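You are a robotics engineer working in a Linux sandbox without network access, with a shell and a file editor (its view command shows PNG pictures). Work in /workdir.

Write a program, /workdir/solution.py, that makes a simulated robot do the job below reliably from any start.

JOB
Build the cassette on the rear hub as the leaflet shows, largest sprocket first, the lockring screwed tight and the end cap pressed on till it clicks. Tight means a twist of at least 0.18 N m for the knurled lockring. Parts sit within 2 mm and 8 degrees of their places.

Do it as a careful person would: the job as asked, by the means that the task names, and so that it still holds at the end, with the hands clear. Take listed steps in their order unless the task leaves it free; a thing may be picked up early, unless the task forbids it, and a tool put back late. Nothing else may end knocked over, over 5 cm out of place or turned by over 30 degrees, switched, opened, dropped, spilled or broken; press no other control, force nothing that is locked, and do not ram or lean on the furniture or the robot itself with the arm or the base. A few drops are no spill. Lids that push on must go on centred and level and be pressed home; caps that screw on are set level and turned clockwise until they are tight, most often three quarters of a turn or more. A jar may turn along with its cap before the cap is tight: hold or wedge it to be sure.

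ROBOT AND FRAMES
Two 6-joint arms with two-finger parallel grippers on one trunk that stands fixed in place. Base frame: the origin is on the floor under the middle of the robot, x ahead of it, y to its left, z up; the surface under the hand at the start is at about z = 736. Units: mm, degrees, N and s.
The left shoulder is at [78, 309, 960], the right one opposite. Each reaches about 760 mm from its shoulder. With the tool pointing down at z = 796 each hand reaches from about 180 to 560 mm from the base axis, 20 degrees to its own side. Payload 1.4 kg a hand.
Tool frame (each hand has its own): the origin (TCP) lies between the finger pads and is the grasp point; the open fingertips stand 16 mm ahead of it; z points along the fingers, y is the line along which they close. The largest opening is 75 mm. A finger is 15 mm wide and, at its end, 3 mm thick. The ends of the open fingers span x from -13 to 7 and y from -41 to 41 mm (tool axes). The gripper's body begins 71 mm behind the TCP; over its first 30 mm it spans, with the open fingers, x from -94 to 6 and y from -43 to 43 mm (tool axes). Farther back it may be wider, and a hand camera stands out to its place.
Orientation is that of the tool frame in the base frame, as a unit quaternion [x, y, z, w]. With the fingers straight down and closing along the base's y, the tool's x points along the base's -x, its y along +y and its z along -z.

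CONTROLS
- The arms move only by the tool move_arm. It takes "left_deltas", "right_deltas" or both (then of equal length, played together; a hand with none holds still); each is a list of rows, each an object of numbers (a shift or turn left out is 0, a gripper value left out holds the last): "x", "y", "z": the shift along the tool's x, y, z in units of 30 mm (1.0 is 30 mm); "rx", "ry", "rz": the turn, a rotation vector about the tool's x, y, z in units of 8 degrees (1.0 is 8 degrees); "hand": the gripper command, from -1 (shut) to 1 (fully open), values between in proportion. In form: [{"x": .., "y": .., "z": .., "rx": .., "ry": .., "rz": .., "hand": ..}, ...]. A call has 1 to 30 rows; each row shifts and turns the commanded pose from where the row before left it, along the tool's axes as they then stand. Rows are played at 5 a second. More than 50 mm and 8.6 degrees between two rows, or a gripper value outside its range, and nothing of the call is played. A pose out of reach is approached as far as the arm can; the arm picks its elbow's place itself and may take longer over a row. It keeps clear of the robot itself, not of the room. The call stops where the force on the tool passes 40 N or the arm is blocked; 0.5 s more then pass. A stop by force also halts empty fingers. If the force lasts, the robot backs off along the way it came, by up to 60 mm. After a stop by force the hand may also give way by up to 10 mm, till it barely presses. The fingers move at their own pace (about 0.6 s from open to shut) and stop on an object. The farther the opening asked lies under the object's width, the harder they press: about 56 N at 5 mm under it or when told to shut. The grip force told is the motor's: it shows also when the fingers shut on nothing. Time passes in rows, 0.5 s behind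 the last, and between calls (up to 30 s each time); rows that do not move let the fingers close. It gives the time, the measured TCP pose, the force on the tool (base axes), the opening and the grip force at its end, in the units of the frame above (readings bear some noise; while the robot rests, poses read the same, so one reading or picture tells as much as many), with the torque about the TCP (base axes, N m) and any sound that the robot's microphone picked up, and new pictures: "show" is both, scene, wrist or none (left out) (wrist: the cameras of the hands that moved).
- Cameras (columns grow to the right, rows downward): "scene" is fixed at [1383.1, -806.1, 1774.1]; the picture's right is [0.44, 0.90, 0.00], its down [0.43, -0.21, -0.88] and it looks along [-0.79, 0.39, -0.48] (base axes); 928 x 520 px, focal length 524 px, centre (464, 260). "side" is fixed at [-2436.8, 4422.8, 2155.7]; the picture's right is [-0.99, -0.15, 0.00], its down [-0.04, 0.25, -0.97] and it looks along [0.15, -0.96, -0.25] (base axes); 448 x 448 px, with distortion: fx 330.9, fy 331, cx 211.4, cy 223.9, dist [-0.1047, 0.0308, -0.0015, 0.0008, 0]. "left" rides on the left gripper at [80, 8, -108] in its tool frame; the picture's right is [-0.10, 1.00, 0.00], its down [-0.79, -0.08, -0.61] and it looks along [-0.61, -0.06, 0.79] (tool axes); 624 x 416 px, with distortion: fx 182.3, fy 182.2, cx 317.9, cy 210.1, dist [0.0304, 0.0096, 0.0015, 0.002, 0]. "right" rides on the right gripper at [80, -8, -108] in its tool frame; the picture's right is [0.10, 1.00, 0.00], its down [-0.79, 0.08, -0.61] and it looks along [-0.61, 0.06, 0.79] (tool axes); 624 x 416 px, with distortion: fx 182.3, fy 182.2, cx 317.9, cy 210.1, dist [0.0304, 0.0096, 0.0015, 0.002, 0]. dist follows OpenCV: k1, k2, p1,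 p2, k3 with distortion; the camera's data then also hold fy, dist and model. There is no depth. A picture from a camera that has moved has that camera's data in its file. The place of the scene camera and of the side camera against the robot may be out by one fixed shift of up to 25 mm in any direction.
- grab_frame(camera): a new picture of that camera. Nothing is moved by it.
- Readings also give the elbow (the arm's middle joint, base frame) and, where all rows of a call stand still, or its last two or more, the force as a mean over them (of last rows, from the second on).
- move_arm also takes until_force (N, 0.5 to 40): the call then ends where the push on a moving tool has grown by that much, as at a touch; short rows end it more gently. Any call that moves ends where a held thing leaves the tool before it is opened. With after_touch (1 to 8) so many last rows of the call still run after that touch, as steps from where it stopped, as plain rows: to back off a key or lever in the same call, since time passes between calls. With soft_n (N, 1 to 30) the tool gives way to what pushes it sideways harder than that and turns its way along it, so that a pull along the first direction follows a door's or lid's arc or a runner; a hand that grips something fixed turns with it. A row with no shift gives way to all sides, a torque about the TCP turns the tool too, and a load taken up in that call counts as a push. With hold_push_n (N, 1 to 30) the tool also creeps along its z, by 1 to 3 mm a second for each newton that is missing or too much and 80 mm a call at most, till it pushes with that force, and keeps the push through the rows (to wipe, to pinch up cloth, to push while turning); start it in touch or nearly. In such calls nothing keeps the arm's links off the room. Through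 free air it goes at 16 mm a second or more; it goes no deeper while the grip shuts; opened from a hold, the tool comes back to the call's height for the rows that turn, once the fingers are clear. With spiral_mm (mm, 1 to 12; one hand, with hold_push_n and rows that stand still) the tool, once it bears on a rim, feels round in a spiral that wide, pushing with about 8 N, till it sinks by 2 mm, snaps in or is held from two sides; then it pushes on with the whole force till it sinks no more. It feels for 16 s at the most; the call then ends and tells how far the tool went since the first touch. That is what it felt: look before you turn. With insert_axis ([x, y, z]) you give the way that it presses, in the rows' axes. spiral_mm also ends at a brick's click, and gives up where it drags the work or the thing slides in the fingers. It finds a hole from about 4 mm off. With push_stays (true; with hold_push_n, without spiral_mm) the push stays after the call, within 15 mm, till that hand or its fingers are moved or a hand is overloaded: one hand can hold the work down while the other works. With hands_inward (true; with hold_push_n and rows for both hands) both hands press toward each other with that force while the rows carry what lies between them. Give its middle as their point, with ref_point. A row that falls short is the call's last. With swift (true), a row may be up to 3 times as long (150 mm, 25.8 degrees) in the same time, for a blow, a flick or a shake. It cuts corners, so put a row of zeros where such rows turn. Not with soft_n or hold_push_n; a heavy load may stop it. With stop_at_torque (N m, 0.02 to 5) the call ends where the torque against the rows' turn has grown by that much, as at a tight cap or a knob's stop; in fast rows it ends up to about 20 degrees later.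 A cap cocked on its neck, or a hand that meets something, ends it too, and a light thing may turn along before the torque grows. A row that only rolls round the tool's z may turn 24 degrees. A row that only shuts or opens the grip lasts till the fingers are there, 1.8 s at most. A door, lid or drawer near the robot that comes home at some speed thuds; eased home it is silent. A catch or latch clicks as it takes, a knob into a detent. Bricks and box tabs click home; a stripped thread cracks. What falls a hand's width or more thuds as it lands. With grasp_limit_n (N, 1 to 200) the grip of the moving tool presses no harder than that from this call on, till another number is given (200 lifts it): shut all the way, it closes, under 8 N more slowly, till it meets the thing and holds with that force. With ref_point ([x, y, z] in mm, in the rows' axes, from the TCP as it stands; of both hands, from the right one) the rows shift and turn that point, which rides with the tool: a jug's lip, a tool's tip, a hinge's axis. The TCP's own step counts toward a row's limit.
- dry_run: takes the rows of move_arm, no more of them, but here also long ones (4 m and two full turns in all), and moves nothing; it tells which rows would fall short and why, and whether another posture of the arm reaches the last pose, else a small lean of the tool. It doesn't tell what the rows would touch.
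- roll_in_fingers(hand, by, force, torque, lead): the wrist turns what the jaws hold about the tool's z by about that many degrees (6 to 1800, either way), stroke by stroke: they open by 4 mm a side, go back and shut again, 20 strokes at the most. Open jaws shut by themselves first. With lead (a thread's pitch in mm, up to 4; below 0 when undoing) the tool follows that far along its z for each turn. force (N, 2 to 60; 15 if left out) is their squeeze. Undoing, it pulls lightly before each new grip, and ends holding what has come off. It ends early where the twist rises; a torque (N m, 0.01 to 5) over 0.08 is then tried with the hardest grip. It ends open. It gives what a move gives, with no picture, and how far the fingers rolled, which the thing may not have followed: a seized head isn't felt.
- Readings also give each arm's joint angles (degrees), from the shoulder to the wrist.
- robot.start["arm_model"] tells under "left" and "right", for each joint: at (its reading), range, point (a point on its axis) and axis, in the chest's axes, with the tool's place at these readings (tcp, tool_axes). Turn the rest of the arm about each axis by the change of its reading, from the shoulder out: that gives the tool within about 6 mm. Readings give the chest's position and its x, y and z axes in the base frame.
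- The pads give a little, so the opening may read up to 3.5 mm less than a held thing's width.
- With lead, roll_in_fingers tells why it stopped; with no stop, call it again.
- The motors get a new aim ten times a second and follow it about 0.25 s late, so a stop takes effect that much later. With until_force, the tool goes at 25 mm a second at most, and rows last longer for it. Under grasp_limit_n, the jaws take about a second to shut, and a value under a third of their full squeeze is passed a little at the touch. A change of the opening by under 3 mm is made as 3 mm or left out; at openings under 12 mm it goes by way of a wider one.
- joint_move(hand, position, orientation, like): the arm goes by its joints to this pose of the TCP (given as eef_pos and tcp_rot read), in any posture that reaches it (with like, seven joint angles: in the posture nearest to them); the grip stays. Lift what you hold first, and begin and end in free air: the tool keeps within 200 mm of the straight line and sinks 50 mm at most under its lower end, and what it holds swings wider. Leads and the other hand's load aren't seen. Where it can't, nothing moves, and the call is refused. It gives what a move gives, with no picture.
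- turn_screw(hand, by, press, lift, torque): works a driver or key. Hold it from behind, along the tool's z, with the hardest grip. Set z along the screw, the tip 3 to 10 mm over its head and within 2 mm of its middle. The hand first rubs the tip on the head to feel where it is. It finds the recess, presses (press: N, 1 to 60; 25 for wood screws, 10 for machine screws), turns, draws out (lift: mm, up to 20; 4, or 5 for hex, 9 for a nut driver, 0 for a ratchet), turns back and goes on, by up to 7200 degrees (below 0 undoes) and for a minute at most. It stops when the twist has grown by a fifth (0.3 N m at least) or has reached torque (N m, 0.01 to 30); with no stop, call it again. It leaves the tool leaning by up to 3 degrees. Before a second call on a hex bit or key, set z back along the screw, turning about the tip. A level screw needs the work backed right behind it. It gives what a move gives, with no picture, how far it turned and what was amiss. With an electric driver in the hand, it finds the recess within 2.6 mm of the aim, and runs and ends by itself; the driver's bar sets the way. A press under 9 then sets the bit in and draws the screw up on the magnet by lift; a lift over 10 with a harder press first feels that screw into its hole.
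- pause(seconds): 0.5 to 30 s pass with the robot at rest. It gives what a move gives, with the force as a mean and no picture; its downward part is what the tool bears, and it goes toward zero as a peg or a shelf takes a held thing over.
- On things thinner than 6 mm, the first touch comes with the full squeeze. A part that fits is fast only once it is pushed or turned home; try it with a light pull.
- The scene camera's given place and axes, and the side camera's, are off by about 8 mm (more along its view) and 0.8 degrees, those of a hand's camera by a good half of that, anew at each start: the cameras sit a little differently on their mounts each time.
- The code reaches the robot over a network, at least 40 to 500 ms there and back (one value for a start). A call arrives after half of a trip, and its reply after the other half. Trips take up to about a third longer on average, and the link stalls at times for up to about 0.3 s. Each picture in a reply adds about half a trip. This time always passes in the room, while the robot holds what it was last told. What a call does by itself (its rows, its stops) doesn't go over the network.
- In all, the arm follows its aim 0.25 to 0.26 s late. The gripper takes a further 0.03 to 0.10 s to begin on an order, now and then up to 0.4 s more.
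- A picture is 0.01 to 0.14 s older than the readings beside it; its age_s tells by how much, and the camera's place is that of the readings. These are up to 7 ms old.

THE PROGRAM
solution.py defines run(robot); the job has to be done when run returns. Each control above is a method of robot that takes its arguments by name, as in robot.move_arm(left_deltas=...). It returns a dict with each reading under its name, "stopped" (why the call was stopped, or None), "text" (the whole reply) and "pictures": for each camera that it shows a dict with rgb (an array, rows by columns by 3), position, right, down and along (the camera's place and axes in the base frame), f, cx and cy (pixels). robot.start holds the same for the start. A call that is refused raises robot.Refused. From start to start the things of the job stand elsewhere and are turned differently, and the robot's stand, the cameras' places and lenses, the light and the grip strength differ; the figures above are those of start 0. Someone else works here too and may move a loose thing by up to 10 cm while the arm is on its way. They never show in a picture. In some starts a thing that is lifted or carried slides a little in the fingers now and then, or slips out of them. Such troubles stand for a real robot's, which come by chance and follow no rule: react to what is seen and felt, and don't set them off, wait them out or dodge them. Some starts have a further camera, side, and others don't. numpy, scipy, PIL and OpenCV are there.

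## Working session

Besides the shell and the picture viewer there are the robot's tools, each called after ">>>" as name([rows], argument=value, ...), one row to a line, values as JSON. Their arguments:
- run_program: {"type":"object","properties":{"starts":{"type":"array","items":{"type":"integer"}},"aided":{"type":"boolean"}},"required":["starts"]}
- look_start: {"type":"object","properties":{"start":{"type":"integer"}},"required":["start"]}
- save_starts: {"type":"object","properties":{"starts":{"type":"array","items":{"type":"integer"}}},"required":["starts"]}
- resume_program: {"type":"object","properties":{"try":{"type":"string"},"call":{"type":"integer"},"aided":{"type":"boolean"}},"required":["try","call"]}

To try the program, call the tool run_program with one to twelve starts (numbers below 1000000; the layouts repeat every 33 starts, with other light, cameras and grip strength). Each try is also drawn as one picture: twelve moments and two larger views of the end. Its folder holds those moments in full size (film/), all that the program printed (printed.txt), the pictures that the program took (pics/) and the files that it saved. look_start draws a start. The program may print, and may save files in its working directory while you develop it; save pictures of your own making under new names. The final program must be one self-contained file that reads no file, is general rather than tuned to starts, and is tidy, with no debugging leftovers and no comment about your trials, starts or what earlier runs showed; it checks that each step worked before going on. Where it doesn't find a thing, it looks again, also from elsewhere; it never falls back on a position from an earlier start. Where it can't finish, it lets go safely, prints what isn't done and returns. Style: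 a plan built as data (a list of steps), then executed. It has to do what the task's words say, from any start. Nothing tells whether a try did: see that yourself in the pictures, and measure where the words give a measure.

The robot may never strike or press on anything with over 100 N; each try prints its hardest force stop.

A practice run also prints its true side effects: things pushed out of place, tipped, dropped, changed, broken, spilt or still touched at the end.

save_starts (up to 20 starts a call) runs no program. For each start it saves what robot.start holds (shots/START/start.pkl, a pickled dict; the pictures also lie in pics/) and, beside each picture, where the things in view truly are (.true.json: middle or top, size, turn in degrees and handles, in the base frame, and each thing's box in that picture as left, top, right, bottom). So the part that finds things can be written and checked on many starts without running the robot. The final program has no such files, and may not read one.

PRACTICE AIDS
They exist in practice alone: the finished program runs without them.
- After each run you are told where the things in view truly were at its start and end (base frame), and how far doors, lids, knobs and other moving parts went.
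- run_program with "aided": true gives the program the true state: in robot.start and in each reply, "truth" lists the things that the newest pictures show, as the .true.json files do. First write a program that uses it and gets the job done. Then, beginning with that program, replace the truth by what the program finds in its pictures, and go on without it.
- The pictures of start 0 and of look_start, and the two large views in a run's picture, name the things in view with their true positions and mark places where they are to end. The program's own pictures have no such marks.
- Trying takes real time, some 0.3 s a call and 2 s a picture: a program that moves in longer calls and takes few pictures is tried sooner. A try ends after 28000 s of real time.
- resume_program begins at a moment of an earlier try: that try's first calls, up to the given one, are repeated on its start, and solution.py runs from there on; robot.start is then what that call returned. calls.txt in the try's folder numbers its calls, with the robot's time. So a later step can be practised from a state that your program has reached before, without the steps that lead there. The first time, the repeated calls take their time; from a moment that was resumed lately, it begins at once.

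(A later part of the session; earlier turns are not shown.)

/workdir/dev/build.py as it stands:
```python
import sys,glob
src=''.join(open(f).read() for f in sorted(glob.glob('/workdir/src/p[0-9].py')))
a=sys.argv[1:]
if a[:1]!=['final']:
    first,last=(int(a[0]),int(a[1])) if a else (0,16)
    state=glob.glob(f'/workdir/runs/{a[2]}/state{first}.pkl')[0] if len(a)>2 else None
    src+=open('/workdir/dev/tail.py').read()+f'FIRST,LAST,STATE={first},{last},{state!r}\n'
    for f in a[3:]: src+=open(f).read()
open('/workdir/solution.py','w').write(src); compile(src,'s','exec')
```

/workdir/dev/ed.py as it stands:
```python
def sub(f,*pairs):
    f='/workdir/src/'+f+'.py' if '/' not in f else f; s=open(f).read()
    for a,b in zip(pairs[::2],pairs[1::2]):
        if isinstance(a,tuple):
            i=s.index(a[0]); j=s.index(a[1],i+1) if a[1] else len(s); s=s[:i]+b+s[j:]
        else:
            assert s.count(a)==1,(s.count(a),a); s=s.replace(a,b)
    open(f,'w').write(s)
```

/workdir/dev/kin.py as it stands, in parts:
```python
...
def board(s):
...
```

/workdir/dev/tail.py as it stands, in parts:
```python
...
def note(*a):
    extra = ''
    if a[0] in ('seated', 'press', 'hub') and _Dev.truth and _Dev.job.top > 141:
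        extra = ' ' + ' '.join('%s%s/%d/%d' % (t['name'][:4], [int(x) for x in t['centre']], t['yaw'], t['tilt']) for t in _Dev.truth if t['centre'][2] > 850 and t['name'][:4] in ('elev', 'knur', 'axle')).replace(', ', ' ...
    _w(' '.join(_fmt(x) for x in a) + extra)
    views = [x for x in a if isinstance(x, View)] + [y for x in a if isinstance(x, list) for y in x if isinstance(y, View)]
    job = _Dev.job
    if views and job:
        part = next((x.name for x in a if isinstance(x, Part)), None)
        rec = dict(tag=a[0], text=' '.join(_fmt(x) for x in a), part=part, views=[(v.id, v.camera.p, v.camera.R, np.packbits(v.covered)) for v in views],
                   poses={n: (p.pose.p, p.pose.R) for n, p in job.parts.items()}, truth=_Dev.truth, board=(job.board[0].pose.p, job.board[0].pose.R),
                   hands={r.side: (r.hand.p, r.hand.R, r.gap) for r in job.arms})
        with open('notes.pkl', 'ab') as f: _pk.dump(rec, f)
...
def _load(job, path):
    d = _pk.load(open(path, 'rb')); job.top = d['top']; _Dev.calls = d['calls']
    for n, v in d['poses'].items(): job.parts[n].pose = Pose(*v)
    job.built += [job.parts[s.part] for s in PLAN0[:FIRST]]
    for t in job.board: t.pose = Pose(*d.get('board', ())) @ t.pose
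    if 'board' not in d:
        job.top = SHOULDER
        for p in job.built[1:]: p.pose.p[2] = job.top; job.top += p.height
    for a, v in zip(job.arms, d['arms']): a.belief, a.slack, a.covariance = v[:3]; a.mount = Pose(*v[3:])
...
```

>>> save_starts(starts=[33,34,35,36,37,38,40,41,43,44,45,47,49,50,51,52,53,54,55,56])

```text
shots/33: start.pkl, pics/000_scene.true.json, pics/000_right.true.json, pics/000_left.true.json, pics/000_side.true.json
shots/34: start.pkl, pics/000_scene.true.json, pics/000_right.true.json, pics/000_left.true.json, pics/000_side.true.json
shots/35: start.pkl, pics/000_scene.true.json, pics/000_right.true.json, pics/000_left.true.json, pics/000_side.true.json
shots/36: start.pkl, pics/000_scene.true.json, pics/000_right.true.json, pics/000_left.true.json, pics/000_side.true.json
shots/37: start.pkl, pics/000_scene.true.json, pics/000_right.true.json, pics/000_left.true.json, pics/000_side.true.json
shots/38: start.pkl, pics/000_scene.true.json, pics/000_right.true.json, pics/000_left.true.json, pics/000_side.true.json
shots/40: start.pkl, pics/000_scene.true.json, pics/000_right.true.json, pics/000_left.true.json, pics/000_side.true.json
shots/41: start.pkl, pics/000_scene.true.json, pics/000_right.true.json, pics/000_left.true.json, pics/000_side.true.json
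shots/43: start.pkl, pics/000_scene.true.json, pics/000_right.true.json, pics/000_left.true.json, pics/000_side.true.json
shots/44: start.pkl, pics/000_scene.true.json, pics/000_right.true.json, pics/000_left.true.json, pics/000_side.true.json
shots/45: start.pkl, pics/000_scene.true.json, pics/000_right.true.json, pics/000_left.true.json, pics/000_side.true.json
shots/47: start.pkl, pics/000_scene.true.json, pics/000_right.true.json, pics/000_left.true.json, pics/000_side.true.json
shots/49: start.pkl, pics/000_scene.true.json, pics/000_right.true.json, pics/000_left.true.json, pics/000_side.true.json
shots/50: start.pkl, pics/000_scene.true.json, pics/000_right.true.json, pics/000_left.true.json, pics/000_side.true.json
shots/51: start.pkl, pics/000_scene.true.json, pics/000_right.true.json, pics/000_left.true.json, pics/000_side.true.json
shots/52: start.pkl, pics/000_scene.true.json, pics/000_right.true.json, pics/000_left.true.json, pics/000_side.true.json
shots/53: start.pkl, pics/000_scene.true.json, pics/000_right.true.json, pics/000_left.true.json, pics/000_side.true.json
shots/54: start.pkl, pics/000_scene.true.json, pics/000_right.true.json, pics/000_left.true.json, pics/000_side.true.json
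shots/55: start.pkl, pics/000_scene.true.json, pics/000_right.true.json, pics/000_left.true.json, pics/000_side.true.json
shots/56: start.pkl, pics/000_scene.true.json, pics/000_right.true.json, pics/000_left.true.json, pics/000_side.true.json
```

>>> save_starts(starts=[58,59,60,62,64,65,69,70,71,73,78,79,87,89,90,92,93,111,125,126])

```text
shots/58: start.pkl, pics/000_scene.true.json, pics/000_right.true.json, pics/000_left.true.json, pics/000_side.true.json
shots/59: start.pkl, pics/000_scene.true.json, pics/000_right.true.json, pics/000_left.true.json, pics/000_side.true.json
shots/60: start.pkl, pics/000_scene.true.json, pics/000_right.true.json, pics/000_left.true.json, pics/000_side.true.json
shots/62: start.pkl, pics/000_scene.true.json, pics/000_right.true.json, pics/000_left.true.json, pics/000_side.true.json
shots/64: start.pkl, pics/000_scene.true.json, pics/000_right.true.json, pics/000_left.true.json, pics/000_side.true.json
shots/65: start.pkl, pics/000_scene.true.json, pics/000_right.true.json, pics/000_left.true.json, pics/000_side.true.json
shots/69: start.pkl, pics/000_scene.true.json, pics/000_right.true.json, pics/000_left.true.json, pics/000_side.true.json
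shots/70: start.pkl, pics/000_scene.true.json, pics/000_right.true.json, pics/000_left.true.json, pics/000_side.true.json
shots/71: start.pkl, pics/000_scene.true.json, pics/000_right.true.json, pics/000_left.true.json, pics/000_side.true.json
shots/73: start.pkl, pics/000_scene.true.json, pics/000_right.true.json, pics/000_left.true.json, pics/000_side.true.json
shots/78: start.pkl, pics/000_scene.true.json, pics/000_right.true.json, pics/000_left.true.json, pics/000_side.true.json
shots/79: start.pkl, pics/000_scene.true.json, pics/000_right.true.json, pics/000_left.true.json, pics/000_side.true.json
shots/87: start.pkl, pics/000_scene.true.json, pics/000_right.true.json, pics/000_left.true.json, pics/000_side.true.json
shots/89: start.pkl, pics/000_scene.true.json, pics/000_right.true.json, pics/000_left.true.json, pics/000_side.true.json
shots/90: start.pkl, pics/000_scene.true.json, pics/000_right.true.json, pics/000_left.true.json, pics/000_side.true.json
shots/92: start.pkl, pics/000_scene.true.json, pics/000_right.true.json, pics/000_left.true.json, pics/000_side.true.json
shots/93: start.pkl, pics/000_scene.true.json, pics/000_right.true.json, pics/000_left.true.json, pics/000_side.true.json
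shots/111: start.pkl, pics/000_scene.true.json, pics/000_right.true.json, pics/000_left.true.json, pics/000_side.true.json
shots/125: start.pkl, pics/000_scene.true.json, pics/000_right.true.json, pics/000_left.true.json, pics/000_side.true.json
shots/126: start.pkl, pics/000_scene.true.json, pics/000_right.true.json, pics/000_left.true.json, pics/000_side.true.json
```

```bash
cd /workdir/dev; OMP_NUM_THREADS=1 python -c "
import kin,os
for s in sorted(map(int,os.listdir('../shots'))):
    o,R,y=kin.board(s);o0,_,y0=kin.board(s%33)
    if abs(o-o0)[:2].max()>1: print(s,s%33,o.round(0),(o-o0)[:2].round(),round(y-y0,1),end=' | ')
"
```

```text
35 2 [486. 100. 759.] [49.  6.] -0.1 | 39 6 [372. 144. 744.] [-50.  -5.] -0.0 | 56 23 [516. -21.  nan] [106. -93.] 0.1 | 89 23 [516. -21. 761.] [106. -93.] 0.0 | 105 6 [372. 144. 743.] [-50.  -5.] -0.0 | 111 12 [386. 148. 744.] [-50.  -5.] -0.0 | 125 26 [498.  41. 762.] [104. -42.] 0.0 | 138 6 [372. 144. 744.] [-50.  -5.] -0.0 | 
numpy/_core/fromnumeric.py:3860: RuntimeWarning: Mean of empty slice.
  return _methods._mean(a, axis=axis, dtype=dtype,
numpy/_core/_methods.py:144: RuntimeWarning: invalid value encountered in scalar divide
  ret = ret.dtype.type(ret / rcount)
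```

```bash
cd /workdir/dev; sed -e 's/^print(\*Pool.*$/print(*Pool().map(one,[(x,y,z,w) for x,y,z in((496,127,743),(496,127,762),(500,155,750),(520,140,750),(540,100,745),(560,0,745),(520,-120,745),(345,100,762),(360,-100,762)) for w in(-6,7)]),sep="\\n")/' tplan.py > tplan2.py; time OMP_NUM_THREADS=1 python tplan2.py
```

```text
yaw -5.960128693459641 6.899083567890657 z 742.5699999999999 761.5699999999999
(496, 127, 743, -6) 15-45 X0 
(496, 127, 743, 7) 15-45 X0 
(496, 127, 762, -6) 15-45 X0 
(496, 127, 762, 7) 15-45 X0 
(500, 155, 750, -6) 15-45 X0 
(500, 155, 750, 7) 15-45 X0 
(520, 140, 750, -6) 15-45 X0 ['take the end cap']
(520, 140, 750, 7) 15-45 X0 ['take the end cap']
(540, 100, 745, -6) 25-45 X0 
(540, 100, 745, 7) 25-45 X0 
(560, 0, 745, -6) 35-40 X0 
(560, 0, 745, 7) 35-40 X0 
(520, -120, 745, -6) 20-45 X0 
(520, -120, 745, 7) 20-45 X0 
(345, 100, 762, -6) 5-45 X0 
(345, 100, 762, 7) 5-20 X0 
(360, -100, 762, -6) 5-20 X0 
(360, -100, 762, 7) 10-30 X0 
real	0m32.502s
user	0m57.146s
sys	0m2.852s
```

```bash
cd /workdir/dev; python - <<'E'
from ed import sub
sub('/workdir/dev/tail.py',"poses={n: (p.pose.p, p.pose.R) for n, p in job.parts.items()},\n                  arms","poses={n: (p.pose.p, p.pose.R) for n, p in job.parts.items()}, posts={n: p.post for n, p in job.parts.items()},\n                  arms",
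"    job.built += [job.parts","    for n, v in d.get('posts', {}).items(): job.parts[n].post = v\n    job.built += [job.parts")
E
python build.py 0 16; cat en.py
```

```text
import sys,glob,re
for d in sorted(glob.glob('/workdir/runs/%03d_*'%int(sys.argv[1]))):
    o=d[14:];n=0
    for l in open(d+'/log.txt'):
        if l.startswith('grasp'): o+=' | '+l[6:].strip().replace('sprocket ','T').replace(' spacer','').replace(' tilt ','')+': '
        if l.startswith('entry'): n=int(l.split()[1]);o+='.' if n==0 else '';last=n;o+=str(n) if n else ''
        if l.startswith('trial'): o+='' if 'True' in l else 'F'
    print(o)
```

>>> run_program(starts=[46,23,61,26,39,48,57,13,21,30,35,89], aided=true)

```text
start 46: the program ran to its end; ended at 795 s after 742 calls; force stops 0; side effects: none; picture: runs/026_start46/film.png
truly, at the start (base frame, mm): thick spacer middle [477.0, -301.0, 764.0], turned -95.0 degrees; seventeen tooth sprocket middle [621.0, 174.0, 762.0], turned -64.0 degrees; thin spacer middle [389.0, -213.0, 763.0], turned -95.0 degrees; sixteen tooth sprocket middle [430.0, 190.0, 762.0], turned -87.0 degrees; thin spacer middle [383.0, -292.0, 763.0], turned -95.0 degrees; fifteen tooth sprocket middle [518.0, 92.0, 762.0], turned -110.0 degrees; thin spacer middle [376.0, -372.0, 763.0], turned -95.0 degrees; fourteen tooth sprocket middle [414.0, 11.0, 762.0], turned -133.0 degrees; thin spacer middle [470.0, -380.0, 763.0], turned -95.0 degrees; thirteen tooth sprocket middle [605.0, -6.0, 762.0], turned -156.0 degrees; thin spacer middle [565.0, -389.0, 763.0], turned -95.0 degrees; twelve tooth sprocket middle [525.0, 182.0, 762.0], turned -179.0 degrees; thin spacer middle [572.0, -309.0, 763.0], turned -95.0 degrees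; eleven tooth sprocket middle [422.0, 101.0, 762.0], turned 158.0 degrees; knurled lockring middle [484.0, -221.0, 764.0], turned -5.0 degrees
truly, at the end (base frame, mm): seventeen tooth sprocket middle [504.0, -107.0, 863.0], turned -95.0 degrees; sixteen tooth sprocket middle [504.0, -107.0, 868.0], turned -95.0 degrees; thin spacer middle [504.0, -108.0, 890.0], turned -78.0 degrees; fifteen tooth sprocket middle [504.0, -107.0, 873.0], turned -155.0 degrees; fourteen tooth sprocket middle [504.0, -107.0, 878.0], turned -156.0 degrees; thin spacer middle [504.0, -107.0, 885.0], turned -57.0 degrees; thirteen tooth sprocket middle [504.0, -108.0, 883.0], turned -155.0 degrees; twelve tooth sprocket middle [504.0, -107.0, 887.0], turned 145.0 degrees; thin spacer middle [504.0, -107.0, 880.0], turned -67.0 degrees; eleven tooth sprocket middle [504.0, -107.0, 892.0], turned 143.0 degrees; knurled lockring middle [504.0, -107.0, 895.0], turned -35.0 degrees; axle end cap middle [504.0, -107.0, 910.0], turned 11.0 degrees; freehub stand middle [504.0, -107.0, 831.0], turned -95.0 degrees; cassette kit board middle [494.0, -106.0, 761.0], turned -95.0 degrees; folded blue t-shirt middle [637.0, -588.0, 789.0], turned -95.0 degrees; folded blue t-shirt middle [638.0, -588.0, 768.0], turned -94.0 degrees
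The cassette is built, the lockring is tight and the end cap has clicked on.

start 23: the program ran to its end; ended at 884 s after 758 calls; force stops 0; side effects: none; picture: runs/026_start23/film.png
truly, at the start (base frame, mm): thick spacer middle [413.0, -123.0, 768.0], turned -86.0 degrees; seventeen tooth sprocket middle [483.0, 368.0, 766.0], turned -55.0 degrees; thin spacer middle [313.0, -49.0, 767.0], turned -86.0 degrees; sixteen tooth sprocket middle [291.0, 355.0, 766.0], turned -78.0 degrees; thin spacer middle [318.0, -129.0, 767.0], turned -86.0 degrees; fifteen tooth sprocket middle [393.0, 272.0, 766.0], turned -101.0 degrees; thin spacer middle [323.0, -209.0, 767.0], turned -86.0 degrees; fourteen tooth sprocket middle [303.0, 176.0, 766.0], turned -124.0 degrees; thin spacer middle [418.0, -203.0, 767.0], turned -86.0 degrees; thirteen tooth sprocket middle [494.0, 188.0, 766.0], turned -147.0 degrees; thin spacer middle [513.0, -196.0, 767.0], turned -86.0 degrees; twelve tooth sprocket middle [387.0, 361.0, 766.0], turned -170.0 degrees; thin spacer middle [508.0, -117.0, 767.0], turned -86.0 degrees; eleven tooth sprocket middle [297.0, 265.0, 766.0], turned 167.0 degrees; knurled lockring middle [408.0, -43.0, 768.0], turned 4.0 degrees; axle end cap middle [502.0, -37.0, 768.0], turned 4.0 degrees
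truly, at the end (base frame, mm): seventeen tooth sprocket middle [410.0, 72.0, 867.0], turned -87.0 degrees; sixteen tooth sprocket middle [410.0, 72.0, 872.0], turned -147.0 degrees; thin spacer middle [410.0, 72.0, 894.0], turned -74.0 degrees; fifteen tooth sprocket middle [410.0, 72.0, 877.0], turned -147.0 degrees; fourteen tooth sprocket middle [410.0, 72.0, 882.0], turned -147.0 degrees; thin spacer middle [410.0, 72.0, 889.0], turned -54.0 degrees; thirteen tooth sprocket middle [410.0, 72.0, 887.0], turned -147.0 degrees; twelve tooth sprocket middle [410.0, 72.0, 891.0], turned 152.0 degrees; eleven tooth sprocket middle [410.0, 72.0, 896.0], turned 152.0 degrees; knurled lockring middle [410.0, 72.0, 899.0], turned -14.0 degrees; axle end cap middle [410.0, 72.0, 914.0], turned 16.0 degrees; freehub stand middle [410.0, 72.0, 835.0], turned -87.0 degrees; cassette kit board middle [400.0, 72.0, 765.0], turned -86.0 degrees; folded blue t-shirt middle [615.0, -383.0, 793.0], turned -86.0 degrees; folded blue t-shirt middle [616.0, -382.0, 772.0], turned -85.0 degrees; cassette leaflet middle [714.0, 180.0, 874.0], turned -85.0 degrees
thick spacer, try 1: the right arm does not reach
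The cassette is built, the lockring is tight and the end cap has clicked on.

start 61: the program ran to its end; ended at 771 s after 773 calls; force stops 1, the hardest at 40 N; side effects: none; picture: runs/026_start61/film.png
truly, at the start (base frame, mm): thick spacer middle [460.0, -274.0, 773.0], turned -94.0 degrees; seventeen tooth sprocket middle [598.0, 202.0, 772.0], turned -63.0 degrees; thin spacer middle [371.0, -187.0, 773.0], turned -94.0 degrees; sixteen tooth sprocket middle [407.0, 216.0, 772.0], turned -86.0 degrees; thin spacer middle [365.0, -267.0, 773.0], turned -94.0 degrees; fifteen tooth sprocket middle [496.0, 120.0, 772.0], turned -109.0 degrees; thin spacer middle [359.0, -347.0, 773.0], turned -94.0 degrees; fourteen tooth sprocket middle [393.0, 37.0, 772.0], turned -132.0 degrees; thin spacer middle [454.0, -354.0, 773.0], turned -94.0 degrees; thirteen tooth sprocket middle [584.0, 23.0, 772.0], turned -155.0 degrees; thin spacer middle [549.0, -361.0, 773.0], turned -94.0 degrees; twelve tooth sprocket middle [502.0, 209.0, 772.0], turned -178.0 degrees; thin spacer middle [555.0, -281.0, 773.0], turned -94.0 degrees; eleven tooth sprocket middle [400.0, 127.0, 772.0], turned 159.0 degrees; knurled lockring middle [466.0, -194.0, 774.0], turned -4.0 degrees; axle end cap middle [561.0, -201.0, 774.0], turned -4.0 degrees
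truly, at the end (base frame, mm): seventeen tooth sprocket middle [484.0, -80.0, 873.0], turned -94.0 degrees; sixteen tooth sprocket middle [485.0, -80.0, 878.0], turned -94.0 degrees; thin spacer middle [484.0, -80.0, 900.0], turned -73.0 degrees; fifteen tooth sprocket middle [485.0, -80.0, 882.0], turned -154.0 degrees; fourteen tooth sprocket middle [485.0, -80.0, 887.0], turned -153.0 degrees; thin spacer middle [485.0, -80.0, 895.0], turned -63.0 degrees; thirteen tooth sprocket middle [485.0, -80.0, 892.0], turned -154.0 degrees; twelve tooth sprocket middle [485.0, -80.0, 897.0], turned 145.0 degrees; eleven tooth sprocket middle [485.0, -80.0, 902.0], turned 144.0 degrees; knurled lockring middle [485.0, -80.0, 905.0], turned -21.0 degrees; axle end cap middle [485.0, -80.0, 920.0], turned 7.0 degrees; freehub stand middle [485.0, -80.0, 841.0], turned -94.0 degrees; cassette kit board middle [475.0, -79.0, 771.0], turned -94.0 degrees; folded blue t-shirt middle [623.0, -559.0, 799.0], turned -94.0 degrees; folded blue t-shirt middle [624.0, -559.0, 778.0], turned -93.0 degrees; hub shell middle [518.0, -373.0, 572.0], turned -94.0 degrees
The cassette is built, the lockring is tight and the end cap has clicked on.

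start 26: the program ran to its end; ended at 776 s after 697 calls; force stops 0; side effects: none; picture: runs/026_start26/film.png
truly, at the start (base frame, mm): thick spacer middle [400.0, -112.0, 758.0], turned -85.0 degrees; seventeen tooth sprocket middle [462.0, 379.0, 757.0], turned -54.0 degrees; thin spacer middle [299.0, -40.0, 758.0], turned -85.0 degrees; sixteen tooth sprocket middle [271.0, 364.0, 757.0], turned -77.0 degrees; thin spacer middle [305.0, -120.0, 758.0], turned -85.0 degrees; fifteen tooth sprocket middle [374.0, 282.0, 757.0], turned -100.0 degrees; thin spacer middle [312.0, -200.0, 758.0], turned -85.0 degrees; fourteen tooth sprocket middle [286.0, 184.0, 757.0], turned -123.0 degrees; thin spacer middle [406.0, -192.0, 758.0], turned -85.0 degrees; thirteen tooth sprocket middle [477.0, 200.0, 757.0], turned -146.0 degrees; thin spacer middle [501.0, -185.0, 758.0], turned -85.0 degrees; twelve tooth sprocket middle [367.0, 371.0, 757.0], turned -169.0 degrees; thin spacer middle [495.0, -105.0, 758.0], turned -85.0 degrees; eleven tooth sprocket middle [278.0, 274.0, 757.0], turned 168.0 degrees; knurled lockring middle [393.0, -33.0, 759.0], turned 5.0 degrees; axle end cap middle [488.0, -25.0, 759.0], turned 5.0 degrees
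truly, at the end (base frame, mm): thick spacer middle [394.0, 82.0, 854.0], turned -62.0 degrees; seventeen tooth sprocket middle [394.0, 82.0, 857.0], turned -85.0 degrees; sixteen tooth sprocket middle [394.0, 83.0, 862.0], turned -146.0 degrees; thin spacer middle [394.0, 82.0, 885.0], turned -75.0 degrees; fifteen tooth sprocket middle [394.0, 83.0, 867.0], turned -145.0 degrees; fourteen tooth sprocket middle [394.0, 83.0, 872.0], turned -86.0 degrees; thin spacer middle [394.0, 83.0, 880.0], turned -52.0 degrees; thirteen tooth sprocket middle [394.0, 83.0, 877.0], turned -146.0 degrees; thin spacer middle [394.0, 83.0, 870.0], turned -51.0 degrees; twelve tooth sprocket middle [394.0, 83.0, 882.0], turned 154.0 degrees; thin spacer middle [394.0, 83.0, 875.0], turned -62.0 degrees; eleven tooth sprocket middle [394.0, 83.0, 887.0], turned 93.0 degrees; knurled lockring middle [394.0, 83.0, 890.0], turned -9.0 degrees; axle end cap middle [394.0, 83.0, 905.0], turned 18.0 degrees; freehub stand middle [394.0, 83.0, 825.0], turned -85.0 degrees; cassette kit board middle [384.0, 82.0, 756.0], turned -85.0 degrees
The cassette is built, the lockring is tight and the end cap has clicked on.

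start 39: the program ran to its end; ended at 780 s after 695 calls; force stops 0; side effects: none; picture: runs/026_start39/film.png
truly, at the start (base frame, mm): thick spacer middle [382.0, -51.0, 758.0], turned -84.0 degrees; seventeen tooth sprocket middle [434.0, 442.0, 757.0], turned -53.0 degrees; thin spacer middle [279.0, 19.0, 758.0], turned -84.0 degrees; sixteen tooth sprocket middle [243.0, 422.0, 757.0], turned -76.0 degrees; thin spacer middle [288.0, -61.0, 758.0], turned -84.0 degrees; fifteen tooth sprocket middle [348.0, 343.0, 757.0], turned -99.0 degrees; thin spacer middle [296.0, -140.0, 758.0], turned -84.0 degrees; fourteen tooth sprocket middle [261.0, 243.0, 757.0], turned -122.0 degrees; thin spacer middle [390.0, -131.0, 758.0], turned -84.0 degrees; thirteen tooth sprocket middle [452.0, 263.0, 757.0], turned -145.0 degrees; thin spacer middle [485.0, -121.0, 758.0], turned -84.0 degrees; twelve tooth sprocket middle [338.0, 432.0, 757.0], turned -168.0 degrees; thin spacer middle [477.0, -41.0, 758.0], turned -84.0 degrees; eleven tooth sprocket middle [252.0, 333.0, 757.0], turned 169.0 degrees; knurled lockring middle [374.0, 29.0, 759.0], turned 6.0 degrees; axle end cap middle [468.0, 38.0, 759.0], turned 6.0 degrees
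truly, at the end (base frame, mm): seventeen tooth sprocket middle [374.0, 143.0, 858.0], turned -85.0 degrees; sixteen tooth sprocket middle [374.0, 143.0, 863.0], turned -146.0 degrees; thin spacer middle [374.0, 143.0, 885.0], turned -88.0 degrees; fifteen tooth sprocket middle [374.0, 143.0, 867.0], turned -146.0 degrees; fourteen tooth sprocket middle [374.0, 143.0, 872.0], turned -86.0 degrees; thin spacer middle [374.0, 143.0, 880.0], turned -58.0 degrees; thirteen tooth sprocket middle [374.0, 143.0, 877.0], turned -146.0 degrees; twelve tooth sprocket middle [374.0, 143.0, 882.0], turned 153.0 degrees; eleven tooth sprocket middle [374.0, 143.0, 887.0], turned 92.0 degrees; knurled lockring middle [374.0, 143.0, 890.0], turned -17.0 degrees; axle end cap middle [374.0, 143.0, 905.0], turned 24.0 degrees; freehub stand middle [374.0, 143.0, 826.0], turned -86.0 degrees; cassette kit board middle [362.0, 143.0, 756.0], turned -84.0 degrees; blue t-shirt middle [502.0, 658.0, 764.0], its own corners (two of the hem, then the upper outer ends) [[426.0, 643.0, 734.0], [497.0, 661.0, 734.0], [563.0, 563.0, 733.0], [441.0, 728.0, 733.0]], the middle of its top edge [589.0, 643.0, 737.0], 20% lying open; folded blue t-shirt middle [593.0, -303.0, 784.0], turned -84.0 degrees; folded blue t-shirt middle [595.0, -302.0, 763.0], turned -83.0 degrees
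The cassette is built, the lockring is tight and the end cap has clicked on.

start 48: the program ran to its end; ended at 207 s after 195 calls; force stops 0; side effects: none; picture: runs/026_start48/film.png
truly, at the start (base frame, mm): thick spacer middle [506.0, -68.0, 773.0], turned -84.0 degrees; seventeen tooth sprocket middle [557.0, 424.0, 772.0], turned -53.0 degrees; thin spacer middle [403.0, 1.0, 773.0], turned -84.0 degrees; sixteen tooth sprocket middle [366.0, 405.0, 772.0], turned -76.0 degrees; thin spacer middle [411.0, -78.0, 773.0], turned -84.0 degrees; fifteen tooth sprocket middle [471.0, 325.0, 772.0], turned -99.0 degrees; thin spacer middle [420.0, -158.0, 773.0], turned -84.0 degrees; fourteen tooth sprocket middle [385.0, 226.0, 772.0], turned -122.0 degrees; thin spacer middle [514.0, -148.0, 773.0], turned -84.0 degrees; thirteen tooth sprocket middle [576.0, 245.0, 772.0], turned -145.0 degrees; thin spacer middle [609.0, -138.0, 773.0], turned -84.0 degrees; twelve tooth sprocket middle [462.0, 415.0, 772.0], turned -168.0 degrees; thin spacer middle [600.0, -59.0, 773.0], turned -84.0 degrees; eleven tooth sprocket middle [376.0, 315.0, 772.0], turned 169.0 degrees; knurled lockring middle [498.0, 11.0, 773.0], turned 6.0 degrees; axle end cap middle [592.0, 21.0, 774.0], turned 6.0 degrees
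truly, at the end (base frame, mm): seventeen tooth sprocket middle [496.0, 126.0, 872.0], turned -84.0 degrees; thin spacer middle [496.0, 127.0, 900.0], turned -84.0 degrees; sixteen tooth sprocket middle [366.0, 405.0, 772.0], turned -76.0 degrees; thin spacer middle [411.0, -78.0, 773.0], turned -84.0 degrees; fifteen tooth sprocket middle [471.0, 325.0, 772.0], turned -99.0 degrees; thin spacer middle [420.0, -158.0, 773.0], turned -84.0 degrees; fourteen tooth sprocket middle [385.0, 226.0, 772.0], turned -122.0 degrees; thin spacer middle [514.0, -148.0, 773.0], turned -84.0 degrees; thirteen tooth sprocket middle [576.0, 245.0, 772.0], turned -145.0 degrees; thin spacer middle [609.0, -138.0, 773.0], turned -84.0 degrees; twelve tooth sprocket middle [462.0, 415.0, 772.0], turned -168.0 degrees; thin spacer middle [600.0, -59.0, 773.0], turned -84.0 degrees; eleven tooth sprocket middle [376.0, 315.0, 772.0], turned 169.0 degrees; knurled lockring middle [498.0, 11.0, 773.0], turned 6.0 degrees; axle end cap middle [592.0, 21.0, 774.0], turned 6.0 degrees; freehub stand middle [496.0, 127.0, 840.0], turned -84.0 degrees
thin spacer 1, try 1: the thin spacer 1 is not to be seen on the hub
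thin spacer 1, try 2: no way to take the thin spacer 1
thin spacer 1, try 3: no way to take the thin spacer 1
thin spacer 1, try 4: no way to take the thin spacer 1
thin spacer 1, try 5: no way to take the thin spacer 1
Stopped: the thin spacer 1 could not be fitted.  Not done: thin spacer 1, sprocket 16, thin spacer 2, sprocket 15, thin spacer 3, sprocket 14, thin spacer 4, sprocket 13, thin spacer 5, sprocket 12, thin spacer 6, sprocket 11, lockring, end cap.

start 57: the program ran to its end; ended at 1094 s after 752 calls; force stops 0; side effects: none; picture: runs/026_start57/film.png
truly, at the start (base frame, mm): thick spacer middle [499.0, -177.0, 767.0], turned -95.0 degrees; seventeen tooth sprocket middle [641.0, 298.0, 766.0], turned -64.0 degrees; thin spacer middle [411.0, -89.0, 767.0], turned -95.0 degrees; sixteen tooth sprocket middle [449.0, 314.0, 766.0], turned -87.0 degrees; thin spacer middle [405.0, -169.0, 767.0], turned -95.0 degrees; fifteen tooth sprocket middle [538.0, 217.0, 766.0], turned -110.0 degrees; thin spacer middle [398.0, -249.0, 767.0], turned -95.0 degrees; fourteen tooth sprocket middle [435.0, 135.0, 766.0], turned -133.0 degrees; thin spacer middle [493.0, -256.0, 767.0], turned -95.0 degrees; thirteen tooth sprocket middle [626.0, 119.0, 766.0], turned -156.0 degrees; thin spacer middle [588.0, -264.0, 767.0], turned -95.0 degrees; twelve tooth sprocket middle [545.0, 306.0, 766.0], turned -179.0 degrees; thin spacer middle [594.0, -184.0, 767.0], turned -95.0 degrees; eleven tooth sprocket middle [442.0, 224.0, 766.0], turned 158.0 degrees; knurled lockring middle [506.0, -97.0, 768.0], turned -5.0 degrees; axle end cap middle [601.0, -105.0, 768.0], turned -5.0 degrees
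truly, at the end (base frame, mm): thick spacer middle [525.0, 17.0, 863.0], turned -77.0 degrees; seventeen tooth sprocket middle [525.0, 17.0, 866.0], turned -96.0 degrees; thin spacer middle [525.0, 17.0, 869.0], turned -96.0 degrees; sixteen tooth sprocket middle [525.0, 17.0, 871.0], turned -95.0 degrees; thin spacer middle [525.0, 18.0, 894.0], turned -87.0 degrees; fifteen tooth sprocket middle [525.0, 17.0, 876.0], turned -155.0 degrees; thin spacer middle [525.0, 17.0, 874.0], turned -66.0 degrees; fourteen tooth sprocket middle [525.0, 17.0, 881.0], turned -155.0 degrees; thin spacer middle [525.0, 17.0, 889.0], turned -67.0 degrees; thirteen tooth sprocket middle [525.0, 17.0, 886.0], turned -155.0 degrees; thin spacer middle [525.0, 17.0, 879.0], turned -66.0 degrees; twelve tooth sprocket middle [525.0, 17.0, 891.0], turned 144.0 degrees; thin spacer middle [525.0, 17.0, 884.0], turned -77.0 degrees; eleven tooth sprocket middle [525.0, 17.0, 896.0], turned 143.0 degrees; knurled lockring middle [525.0, 17.0, 899.0], turned -27.0 degrees; axle end cap middle [525.0, 17.0, 914.0], turned 13.0 degrees
The cassette is built, the lockring is tight and the end cap has clicked on.

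start 13: the program ran to its end; ended at 730 s after 706 calls; force stops 0; side effects: none; picture: runs/026_start13/film.png
truly, at the start (base frame, mm): thick spacer middle [477.0, -301.0, 767.0], turned -95.0 degrees; seventeen tooth sprocket middle [621.0, 174.0, 766.0], turned -64.0 degrees; thin spacer middle [390.0, -213.0, 766.0], turned -95.0 degrees; sixteen tooth sprocket middle [430.0, 190.0, 766.0], turned -87.0 degrees; thin spacer middle [383.0, -292.0, 766.0], turned -95.0 degrees; fifteen tooth sprocket middle [518.0, 92.0, 766.0], turned -110.0 degrees; thin spacer middle [376.0, -372.0, 766.0], turned -95.0 degrees; fourteen tooth sprocket middle [414.0, 11.0, 766.0], turned -133.0 degrees; thin spacer middle [470.0, -380.0, 766.0], turned -95.0 degrees; thirteen tooth sprocket middle [605.0, -6.0, 766.0], turned -156.0 degrees; thin spacer middle [565.0, -389.0, 766.0], turned -95.0 degrees; twelve tooth sprocket middle [525.0, 182.0, 766.0], turned -179.0 degrees; thin spacer middle [572.0, -309.0, 766.0], turned -95.0 degrees; eleven tooth sprocket middle [422.0, 101.0, 766.0], turned 158.0 degrees; knurled lockring middle [484.0, -221.0, 767.0], turned -5.0 degrees; axle end cap middle [579.0, -229.0, 767.0], turned -5.0 degrees
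truly, at the end (base frame, mm): seventeen tooth sprocket middle [504.0, -107.0, 866.0], turned -95.0 degrees; sixteen tooth sprocket middle [504.0, -107.0, 871.0], turned -95.0 degrees; thin spacer middle [504.0, -107.0, 893.0], turned -77.0 degrees; fifteen tooth sprocket middle [504.0, -107.0, 876.0], turned -155.0 degrees; fourteen tooth sprocket middle [504.0, -107.0, 881.0], turned -155.0 degrees; thin spacer middle [504.0, -107.0, 888.0], turned -58.0 degrees; thirteen tooth sprocket middle [504.0, -107.0, 886.0], turned -155.0 degrees; twelve tooth sprocket middle [504.0, -107.0, 891.0], turned 145.0 degrees; eleven tooth sprocket middle [504.0, -107.0, 896.0], turned 143.0 degrees; knurled lockring middle [504.0, -107.0, 898.0], turned -25.0 degrees; axle end cap middle [504.0, -107.0, 913.0], turned 10.0 degrees; freehub stand middle [504.0, -107.0, 834.0], turned -95.0 degrees; cassette kit board middle [494.0, -106.0, 764.0], turned -95.0 degrees; folded blue t-shirt middle [637.0, -588.0, 793.0], turned -95.0 degrees; folded blue t-shirt middle [638.0, -588.0, 771.0], turned -94.0 degrees; folded blue t-shirt middle [641.0, -595.0, 751.0], turned -96.0 degrees
The cassette is built, the lockring is tight and the end cap has clicked on.

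start 21: the program ran to its end; ended at 715 s after 653 calls; force stops 0; side effects: none; picture: runs/026_start21/film.png
truly, at the start (base frame, mm): thick spacer middle [399.0, -250.0, 763.0], turned -96.0 degrees; seventeen tooth sprocket middle [549.0, 223.0, 761.0], turned -65.0 degrees; thin spacer middle [312.0, -160.0, 762.0], turned -96.0 degrees; sixteen tooth sprocket middle [358.0, 242.0, 761.0], turned -88.0 degrees; thin spacer middle [304.0, -240.0, 762.0], turned -96.0 degrees; fifteen tooth sprocket middle [445.0, 143.0, 761.0], turned -111.0 degrees; thin spacer middle [296.0, -320.0, 762.0], turned -96.0 degrees; fourteen tooth sprocket middle [340.0, 63.0, 761.0], turned -134.0 degrees; thin spacer middle [391.0, -329.0, 762.0], turned -96.0 degrees; thirteen tooth sprocket middle [531.0, 44.0, 761.0], turned -157.0 degrees; thin spacer middle [485.0, -339.0, 762.0], turned -96.0 degrees; twelve tooth sprocket middle [454.0, 232.0, 761.0], turned -180.0 degrees; thin spacer middle [493.0, -259.0, 762.0], turned -96.0 degrees; eleven tooth sprocket middle [349.0, 152.0, 761.0], turned 157.0 degrees; knurled lockring middle [407.0, -170.0, 763.0], turned -6.0 degrees; axle end cap middle [501.0, -180.0, 763.0], turned -6.0 degrees
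truly, at the end (base frame, mm): seventeen tooth sprocket middle [429.0, -56.0, 862.0], turned -96.0 degrees; sixteen tooth sprocket middle [429.0, -56.0, 867.0], turned -96.0 degrees; thin spacer middle [428.0, -56.0, 889.0], turned -86.0 degrees; fifteen tooth sprocket middle [429.0, -57.0, 872.0], turned -156.0 degrees; fourteen tooth sprocket middle [429.0, -56.0, 877.0], turned -156.0 degrees; thin spacer middle [429.0, -56.0, 884.0], turned -57.0 degrees; thirteen tooth sprocket middle [429.0, -57.0, 881.0], turned -156.0 degrees; twelve tooth sprocket middle [428.0, -56.0, 886.0], turned 143.0 degrees; thin spacer middle [429.0, -57.0, 879.0], turned -66.0 degrees; eleven tooth sprocket middle [429.0, -57.0, 891.0], turned 142.0 degrees; knurled lockring middle [429.0, -57.0, 894.0], turned -14.0 degrees; axle end cap middle [429.0, -57.0, 909.0], turned 12.0 degrees; freehub stand middle [429.0, -57.0, 830.0], turned -96.0 degrees; cassette kit board middle [419.0, -56.0, 760.0], turned -96.0 degrees; folded blue t-shirt middle [554.0, -539.0, 788.0], turned -96.0 degrees; folded blue t-shirt middle [556.0, -539.0, 767.0], turned -95.0 degrees
The cassette is built, the lockring is tight and the end cap has clicked on.

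start 30: the program ran to its end; ended at 813 s after 665 calls; force stops 0; side effects: none; picture: runs/026_start30/film.png
truly, at the start (base frame, mm): thick spacer middle [489.0, -262.0, 776.0], turned -93.0 degrees; seventeen tooth sprocket middle [617.0, 217.0, 775.0], turned -62.0 degrees; thin spacer middle [399.0, -177.0, 775.0], turned -93.0 degrees; sixteen tooth sprocket middle [425.0, 227.0, 775.0], turned -85.0 degrees; thin spacer middle [394.0, -257.0, 775.0], turned -93.0 degrees; fifteen tooth sprocket middle [516.0, 132.0, 775.0], turned -108.0 degrees; thin spacer middle [390.0, -337.0, 775.0], turned -93.0 degrees; fourteen tooth sprocket middle [416.0, 47.0, 775.0], turned -131.0 degrees; thin spacer middle [485.0, -342.0, 775.0], turned -93.0 degrees; thirteen tooth sprocket middle [607.0, 37.0, 775.0], turned -154.0 degrees; thin spacer middle [580.0, -347.0, 775.0], turned -93.0 degrees; twelve tooth sprocket middle [521.0, 222.0, 775.0], turned -177.0 degrees; thin spacer middle [584.0, -267.0, 775.0], turned -93.0 degrees; eleven tooth sprocket middle [420.0, 137.0, 775.0], turned 160.0 degrees; knurled lockring middle [494.0, -182.0, 776.0], turned -3.0 degrees; axle end cap middle [588.0, -187.0, 776.0], turned -3.0 degrees
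truly, at the end (base frame, mm): seventeen tooth sprocket middle [510.0, -68.0, 875.0], turned -93.0 degrees; sixteen tooth sprocket middle [510.0, -68.0, 880.0], turned -93.0 degrees; thin spacer middle [510.0, -67.0, 902.0], turned -72.0 degrees; fifteen tooth sprocket middle [510.0, -68.0, 885.0], turned -153.0 degrees; fourteen tooth sprocket middle [510.0, -68.0, 890.0], turned -153.0 degrees; thin spacer middle [510.0, -67.0, 897.0], turned -63.0 degrees; thirteen tooth sprocket middle [510.0, -67.0, 895.0], turned -154.0 degrees; twelve tooth sprocket middle [510.0, -68.0, 900.0], turned 146.0 degrees; eleven tooth sprocket middle [510.0, -68.0, 905.0], turned 145.0 degrees; knurled lockring middle [510.0, -68.0, 907.0], turned -18.0 degrees; axle end cap middle [510.0, -68.0, 922.0], turned 7.0 degrees; freehub stand middle [510.0, -68.0, 843.0], turned -93.0 degrees; cassette kit board middle [500.0, -67.0, 773.0], turned -93.0 degrees; folded blue t-shirt middle [659.0, -544.0, 802.0], turned -93.0 degrees; folded blue t-shirt middle [660.0, -543.0, 780.0], turned -92.0 degrees; blue t-shirt middle [718.0, 420.0, 781.0], its own corners (two of the hem, then the upper outer ends) [[640.0, 417.0, 751.0], [713.0, 423.0, 751.0], [764.0, 316.0, 751.0], [668.0, 498.0, 751.0]], the middle of its top edge [802.0, 391.0, 755.0], 20% lying open
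The cassette is built, the lockring is tight and the end cap has clicked on.

start 35: the program ran to its end; ended at 303 s after 259 calls; force stops 0; side effects: none; picture: runs/026_start35/film.png
truly, at the start (base frame, mm): thick spacer middle [499.0, -95.0, 774.0], turned -83.0 degrees; seventeen tooth sprocket middle [544.0, 398.0, 772.0], turned -52.0 degrees; thin spacer middle [396.0, -27.0, 773.0], turned -83.0 degrees; sixteen tooth sprocket middle [353.0, 376.0, 772.0], turned -75.0 degrees; thin spacer middle [405.0, -106.0, 773.0], turned -83.0 degrees; fifteen tooth sprocket middle [459.0, 298.0, 772.0], turned -98.0 degrees; thin spacer middle [414.0, -186.0, 773.0], turned -83.0 degrees; fourteen tooth sprocket middle [374.0, 197.0, 772.0], turned -121.0 degrees; thin spacer middle [509.0, -175.0, 773.0], turned -83.0 degrees; thirteen tooth sprocket middle [565.0, 220.0, 772.0], turned -144.0 degrees; twelve tooth sprocket middle [449.0, 387.0, 772.0], turned -167.0 degrees; thin spacer middle [594.0, -84.0, 773.0], turned -83.0 degrees; eleven tooth sprocket middle [364.0, 287.0, 772.0], turned 170.0 degrees; knurled lockring middle [490.0, -16.0, 774.0], turned 7.0 degrees; axle end cap middle [584.0, -5.0, 774.0], turned 7.0 degrees; freehub stand middle [486.0, 100.0, 841.0], turned -83.0 degrees
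truly, at the end (base frame, mm): thick spacer middle [478.0, 105.0, 870.0], turned -67.0 degrees; seventeen tooth sprocket middle [478.0, 105.0, 873.0], turned -84.0 degrees; thin spacer middle [478.0, 106.0, 899.0], turned -76.0 degrees; sixteen tooth sprocket middle [352.0, 385.0, 772.0], turned -77.0 degrees; thin spacer middle [391.0, -99.0, 773.0], turned -85.0 degrees; fifteen tooth sprocket middle [456.0, 304.0, 772.0], turned -100.0 degrees; thin spacer middle [398.0, -179.0, 773.0], turned -85.0 degrees; fourteen tooth sprocket middle [368.0, 205.0, 772.0], turned -123.0 degrees; thin spacer middle [493.0, -170.0, 773.0], turned -85.0 degrees; thirteen tooth sprocket middle [559.0, 223.0, 772.0], turned -146.0 degrees; thin spacer middle [587.0, -161.0, 773.0], turned -85.0 degrees; twelve tooth sprocket middle [448.0, 393.0, 772.0], turned -169.0 degrees; thin spacer middle [580.0, -82.0, 773.0], turned -85.0 degrees; eleven tooth sprocket middle [360.0, 295.0, 772.0], turned 168.0 degrees; knurled lockring middle [478.0, -11.0, 774.0], turned 5.0 degrees; axle end cap middle [573.0, -2.0, 774.0], turned 5.0 degrees
thin spacer 1, try 1: the thin spacer 1 is not to be seen on the hub
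thin spacer 1, try 2: the thin spacer 1 could not be gripped
thin spacer 1, try 3: stopped in row 8 (right hand): the held thing left the tool; the commanded pose is now the measured one
thin spacer 1, try 4: no way to take the thin spacer 1
thin spacer 1, try 5: no way to take the thin spacer 1
Stopped: the thin spacer 1 could not be fitted.  Not done: thin spacer 1, sprocket 16, thin spacer 2, sprocket 15, thin spacer 3, sprocket 14, thin spacer 4, sprocket 13, thin spacer 5, sprocket 12, thin spacer 6, sprocket 11, lockring, end cap.

start 89: the program ran to its end; ended at 304 s after 263 calls; force stops 0; side effects: none; picture: runs/026_start89/film.png
truly, at the start (base frame, mm): thick spacer middle [519.0, -216.0, 775.0], turned -86.0 degrees; seventeen tooth sprocket middle [589.0, 275.0, 774.0], turned -55.0 degrees; thin spacer middle [419.0, -142.0, 775.0], turned -86.0 degrees; sixteen tooth sprocket middle [397.0, 262.0, 774.0], turned -78.0 degrees; thin spacer middle [424.0, -222.0, 775.0], turned -86.0 degrees; fifteen tooth sprocket middle [499.0, 178.0, 774.0], turned -101.0 degrees; thin spacer middle [430.0, -302.0, 775.0], turned -86.0 degrees; fourteen tooth sprocket middle [409.0, 82.0, 774.0], turned -124.0 degrees; thin spacer middle [524.0, -296.0, 775.0], turned -86.0 degrees; thirteen tooth sprocket middle [601.0, 95.0, 774.0], turned -147.0 degrees; twelve tooth sprocket middle [493.0, 268.0, 774.0], turned -170.0 degrees; thin spacer middle [614.0, -210.0, 775.0], turned -86.0 degrees; eleven tooth sprocket middle [403.0, 172.0, 774.0], turned 167.0 degrees; knurled lockring middle [514.0, -136.0, 776.0], turned 4.0 degrees; axle end cap middle [609.0, -130.0, 776.0], turned 4.0 degrees; freehub stand middle [516.0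, -21.0, 842.0], turned -86.0 degrees
truly, at the end (base frame, mm): seventeen tooth sprocket middle [516.0, -21.0, 874.0], turned -86.0 degrees; thin spacer middle [516.0, -21.0, 877.0], turned -79.0 degrees; sixteen tooth sprocket middle [415.0, 250.0, 772.0], turned -80.0 degrees; thin spacer middle [424.0, -222.0, 775.0], turned -86.0 degrees; fifteen tooth sprocket middle [499.0, 178.0, 774.0], turned -101.0 degrees; thin spacer middle [430.0, -302.0, 775.0], turned -86.0 degrees; fourteen tooth sprocket middle [409.0, 82.0, 774.0], turned -124.0 degrees; thin spacer middle [524.0, -296.0, 775.0], turned -86.0 degrees; thirteen tooth sprocket middle [601.0, 95.0, 774.0], turned -147.0 degrees; thin spacer middle [619.0, -290.0, 775.0], turned -86.0 degrees; twelve tooth sprocket middle [493.0, 268.0, 774.0], turned -170.0 degrees; thin spacer middle [614.0, -210.0, 775.0], turned -86.0 degrees; eleven tooth sprocket middle [403.0, 172.0, 774.0], turned 167.0 degrees; knurled lockring middle [514.0, -136.0, 776.0], turned 4.0 degrees; axle end cap middle [609.0, -130.0, 776.0], turned 4.0 degrees; freehub stand middle [516.0, -21.0, 842.0], turned -86.0 degrees
sprocket 16, try 1: stopped in row 4 (left hand): the held thing left the tool; the commanded pose is now the measured one
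sprocket 16, try 2: no way to take the sprocket 16
sprocket 16, try 3: no way to take the sprocket 16
sprocket 16, try 4: no way to take the sprocket 16
sprocket 16, try 5: no way to take the sprocket 16
Stopped: the sprocket 16 could not be fitted.  Not done: sprocket 16, thin spacer 2, sprocket 15, thin spacer 3, sprocket 14, thin spacer 4, sprocket 13, thin spacer 5, sprocket 12, thin spacer 6, sprocket 11, lockring, end cap.
```

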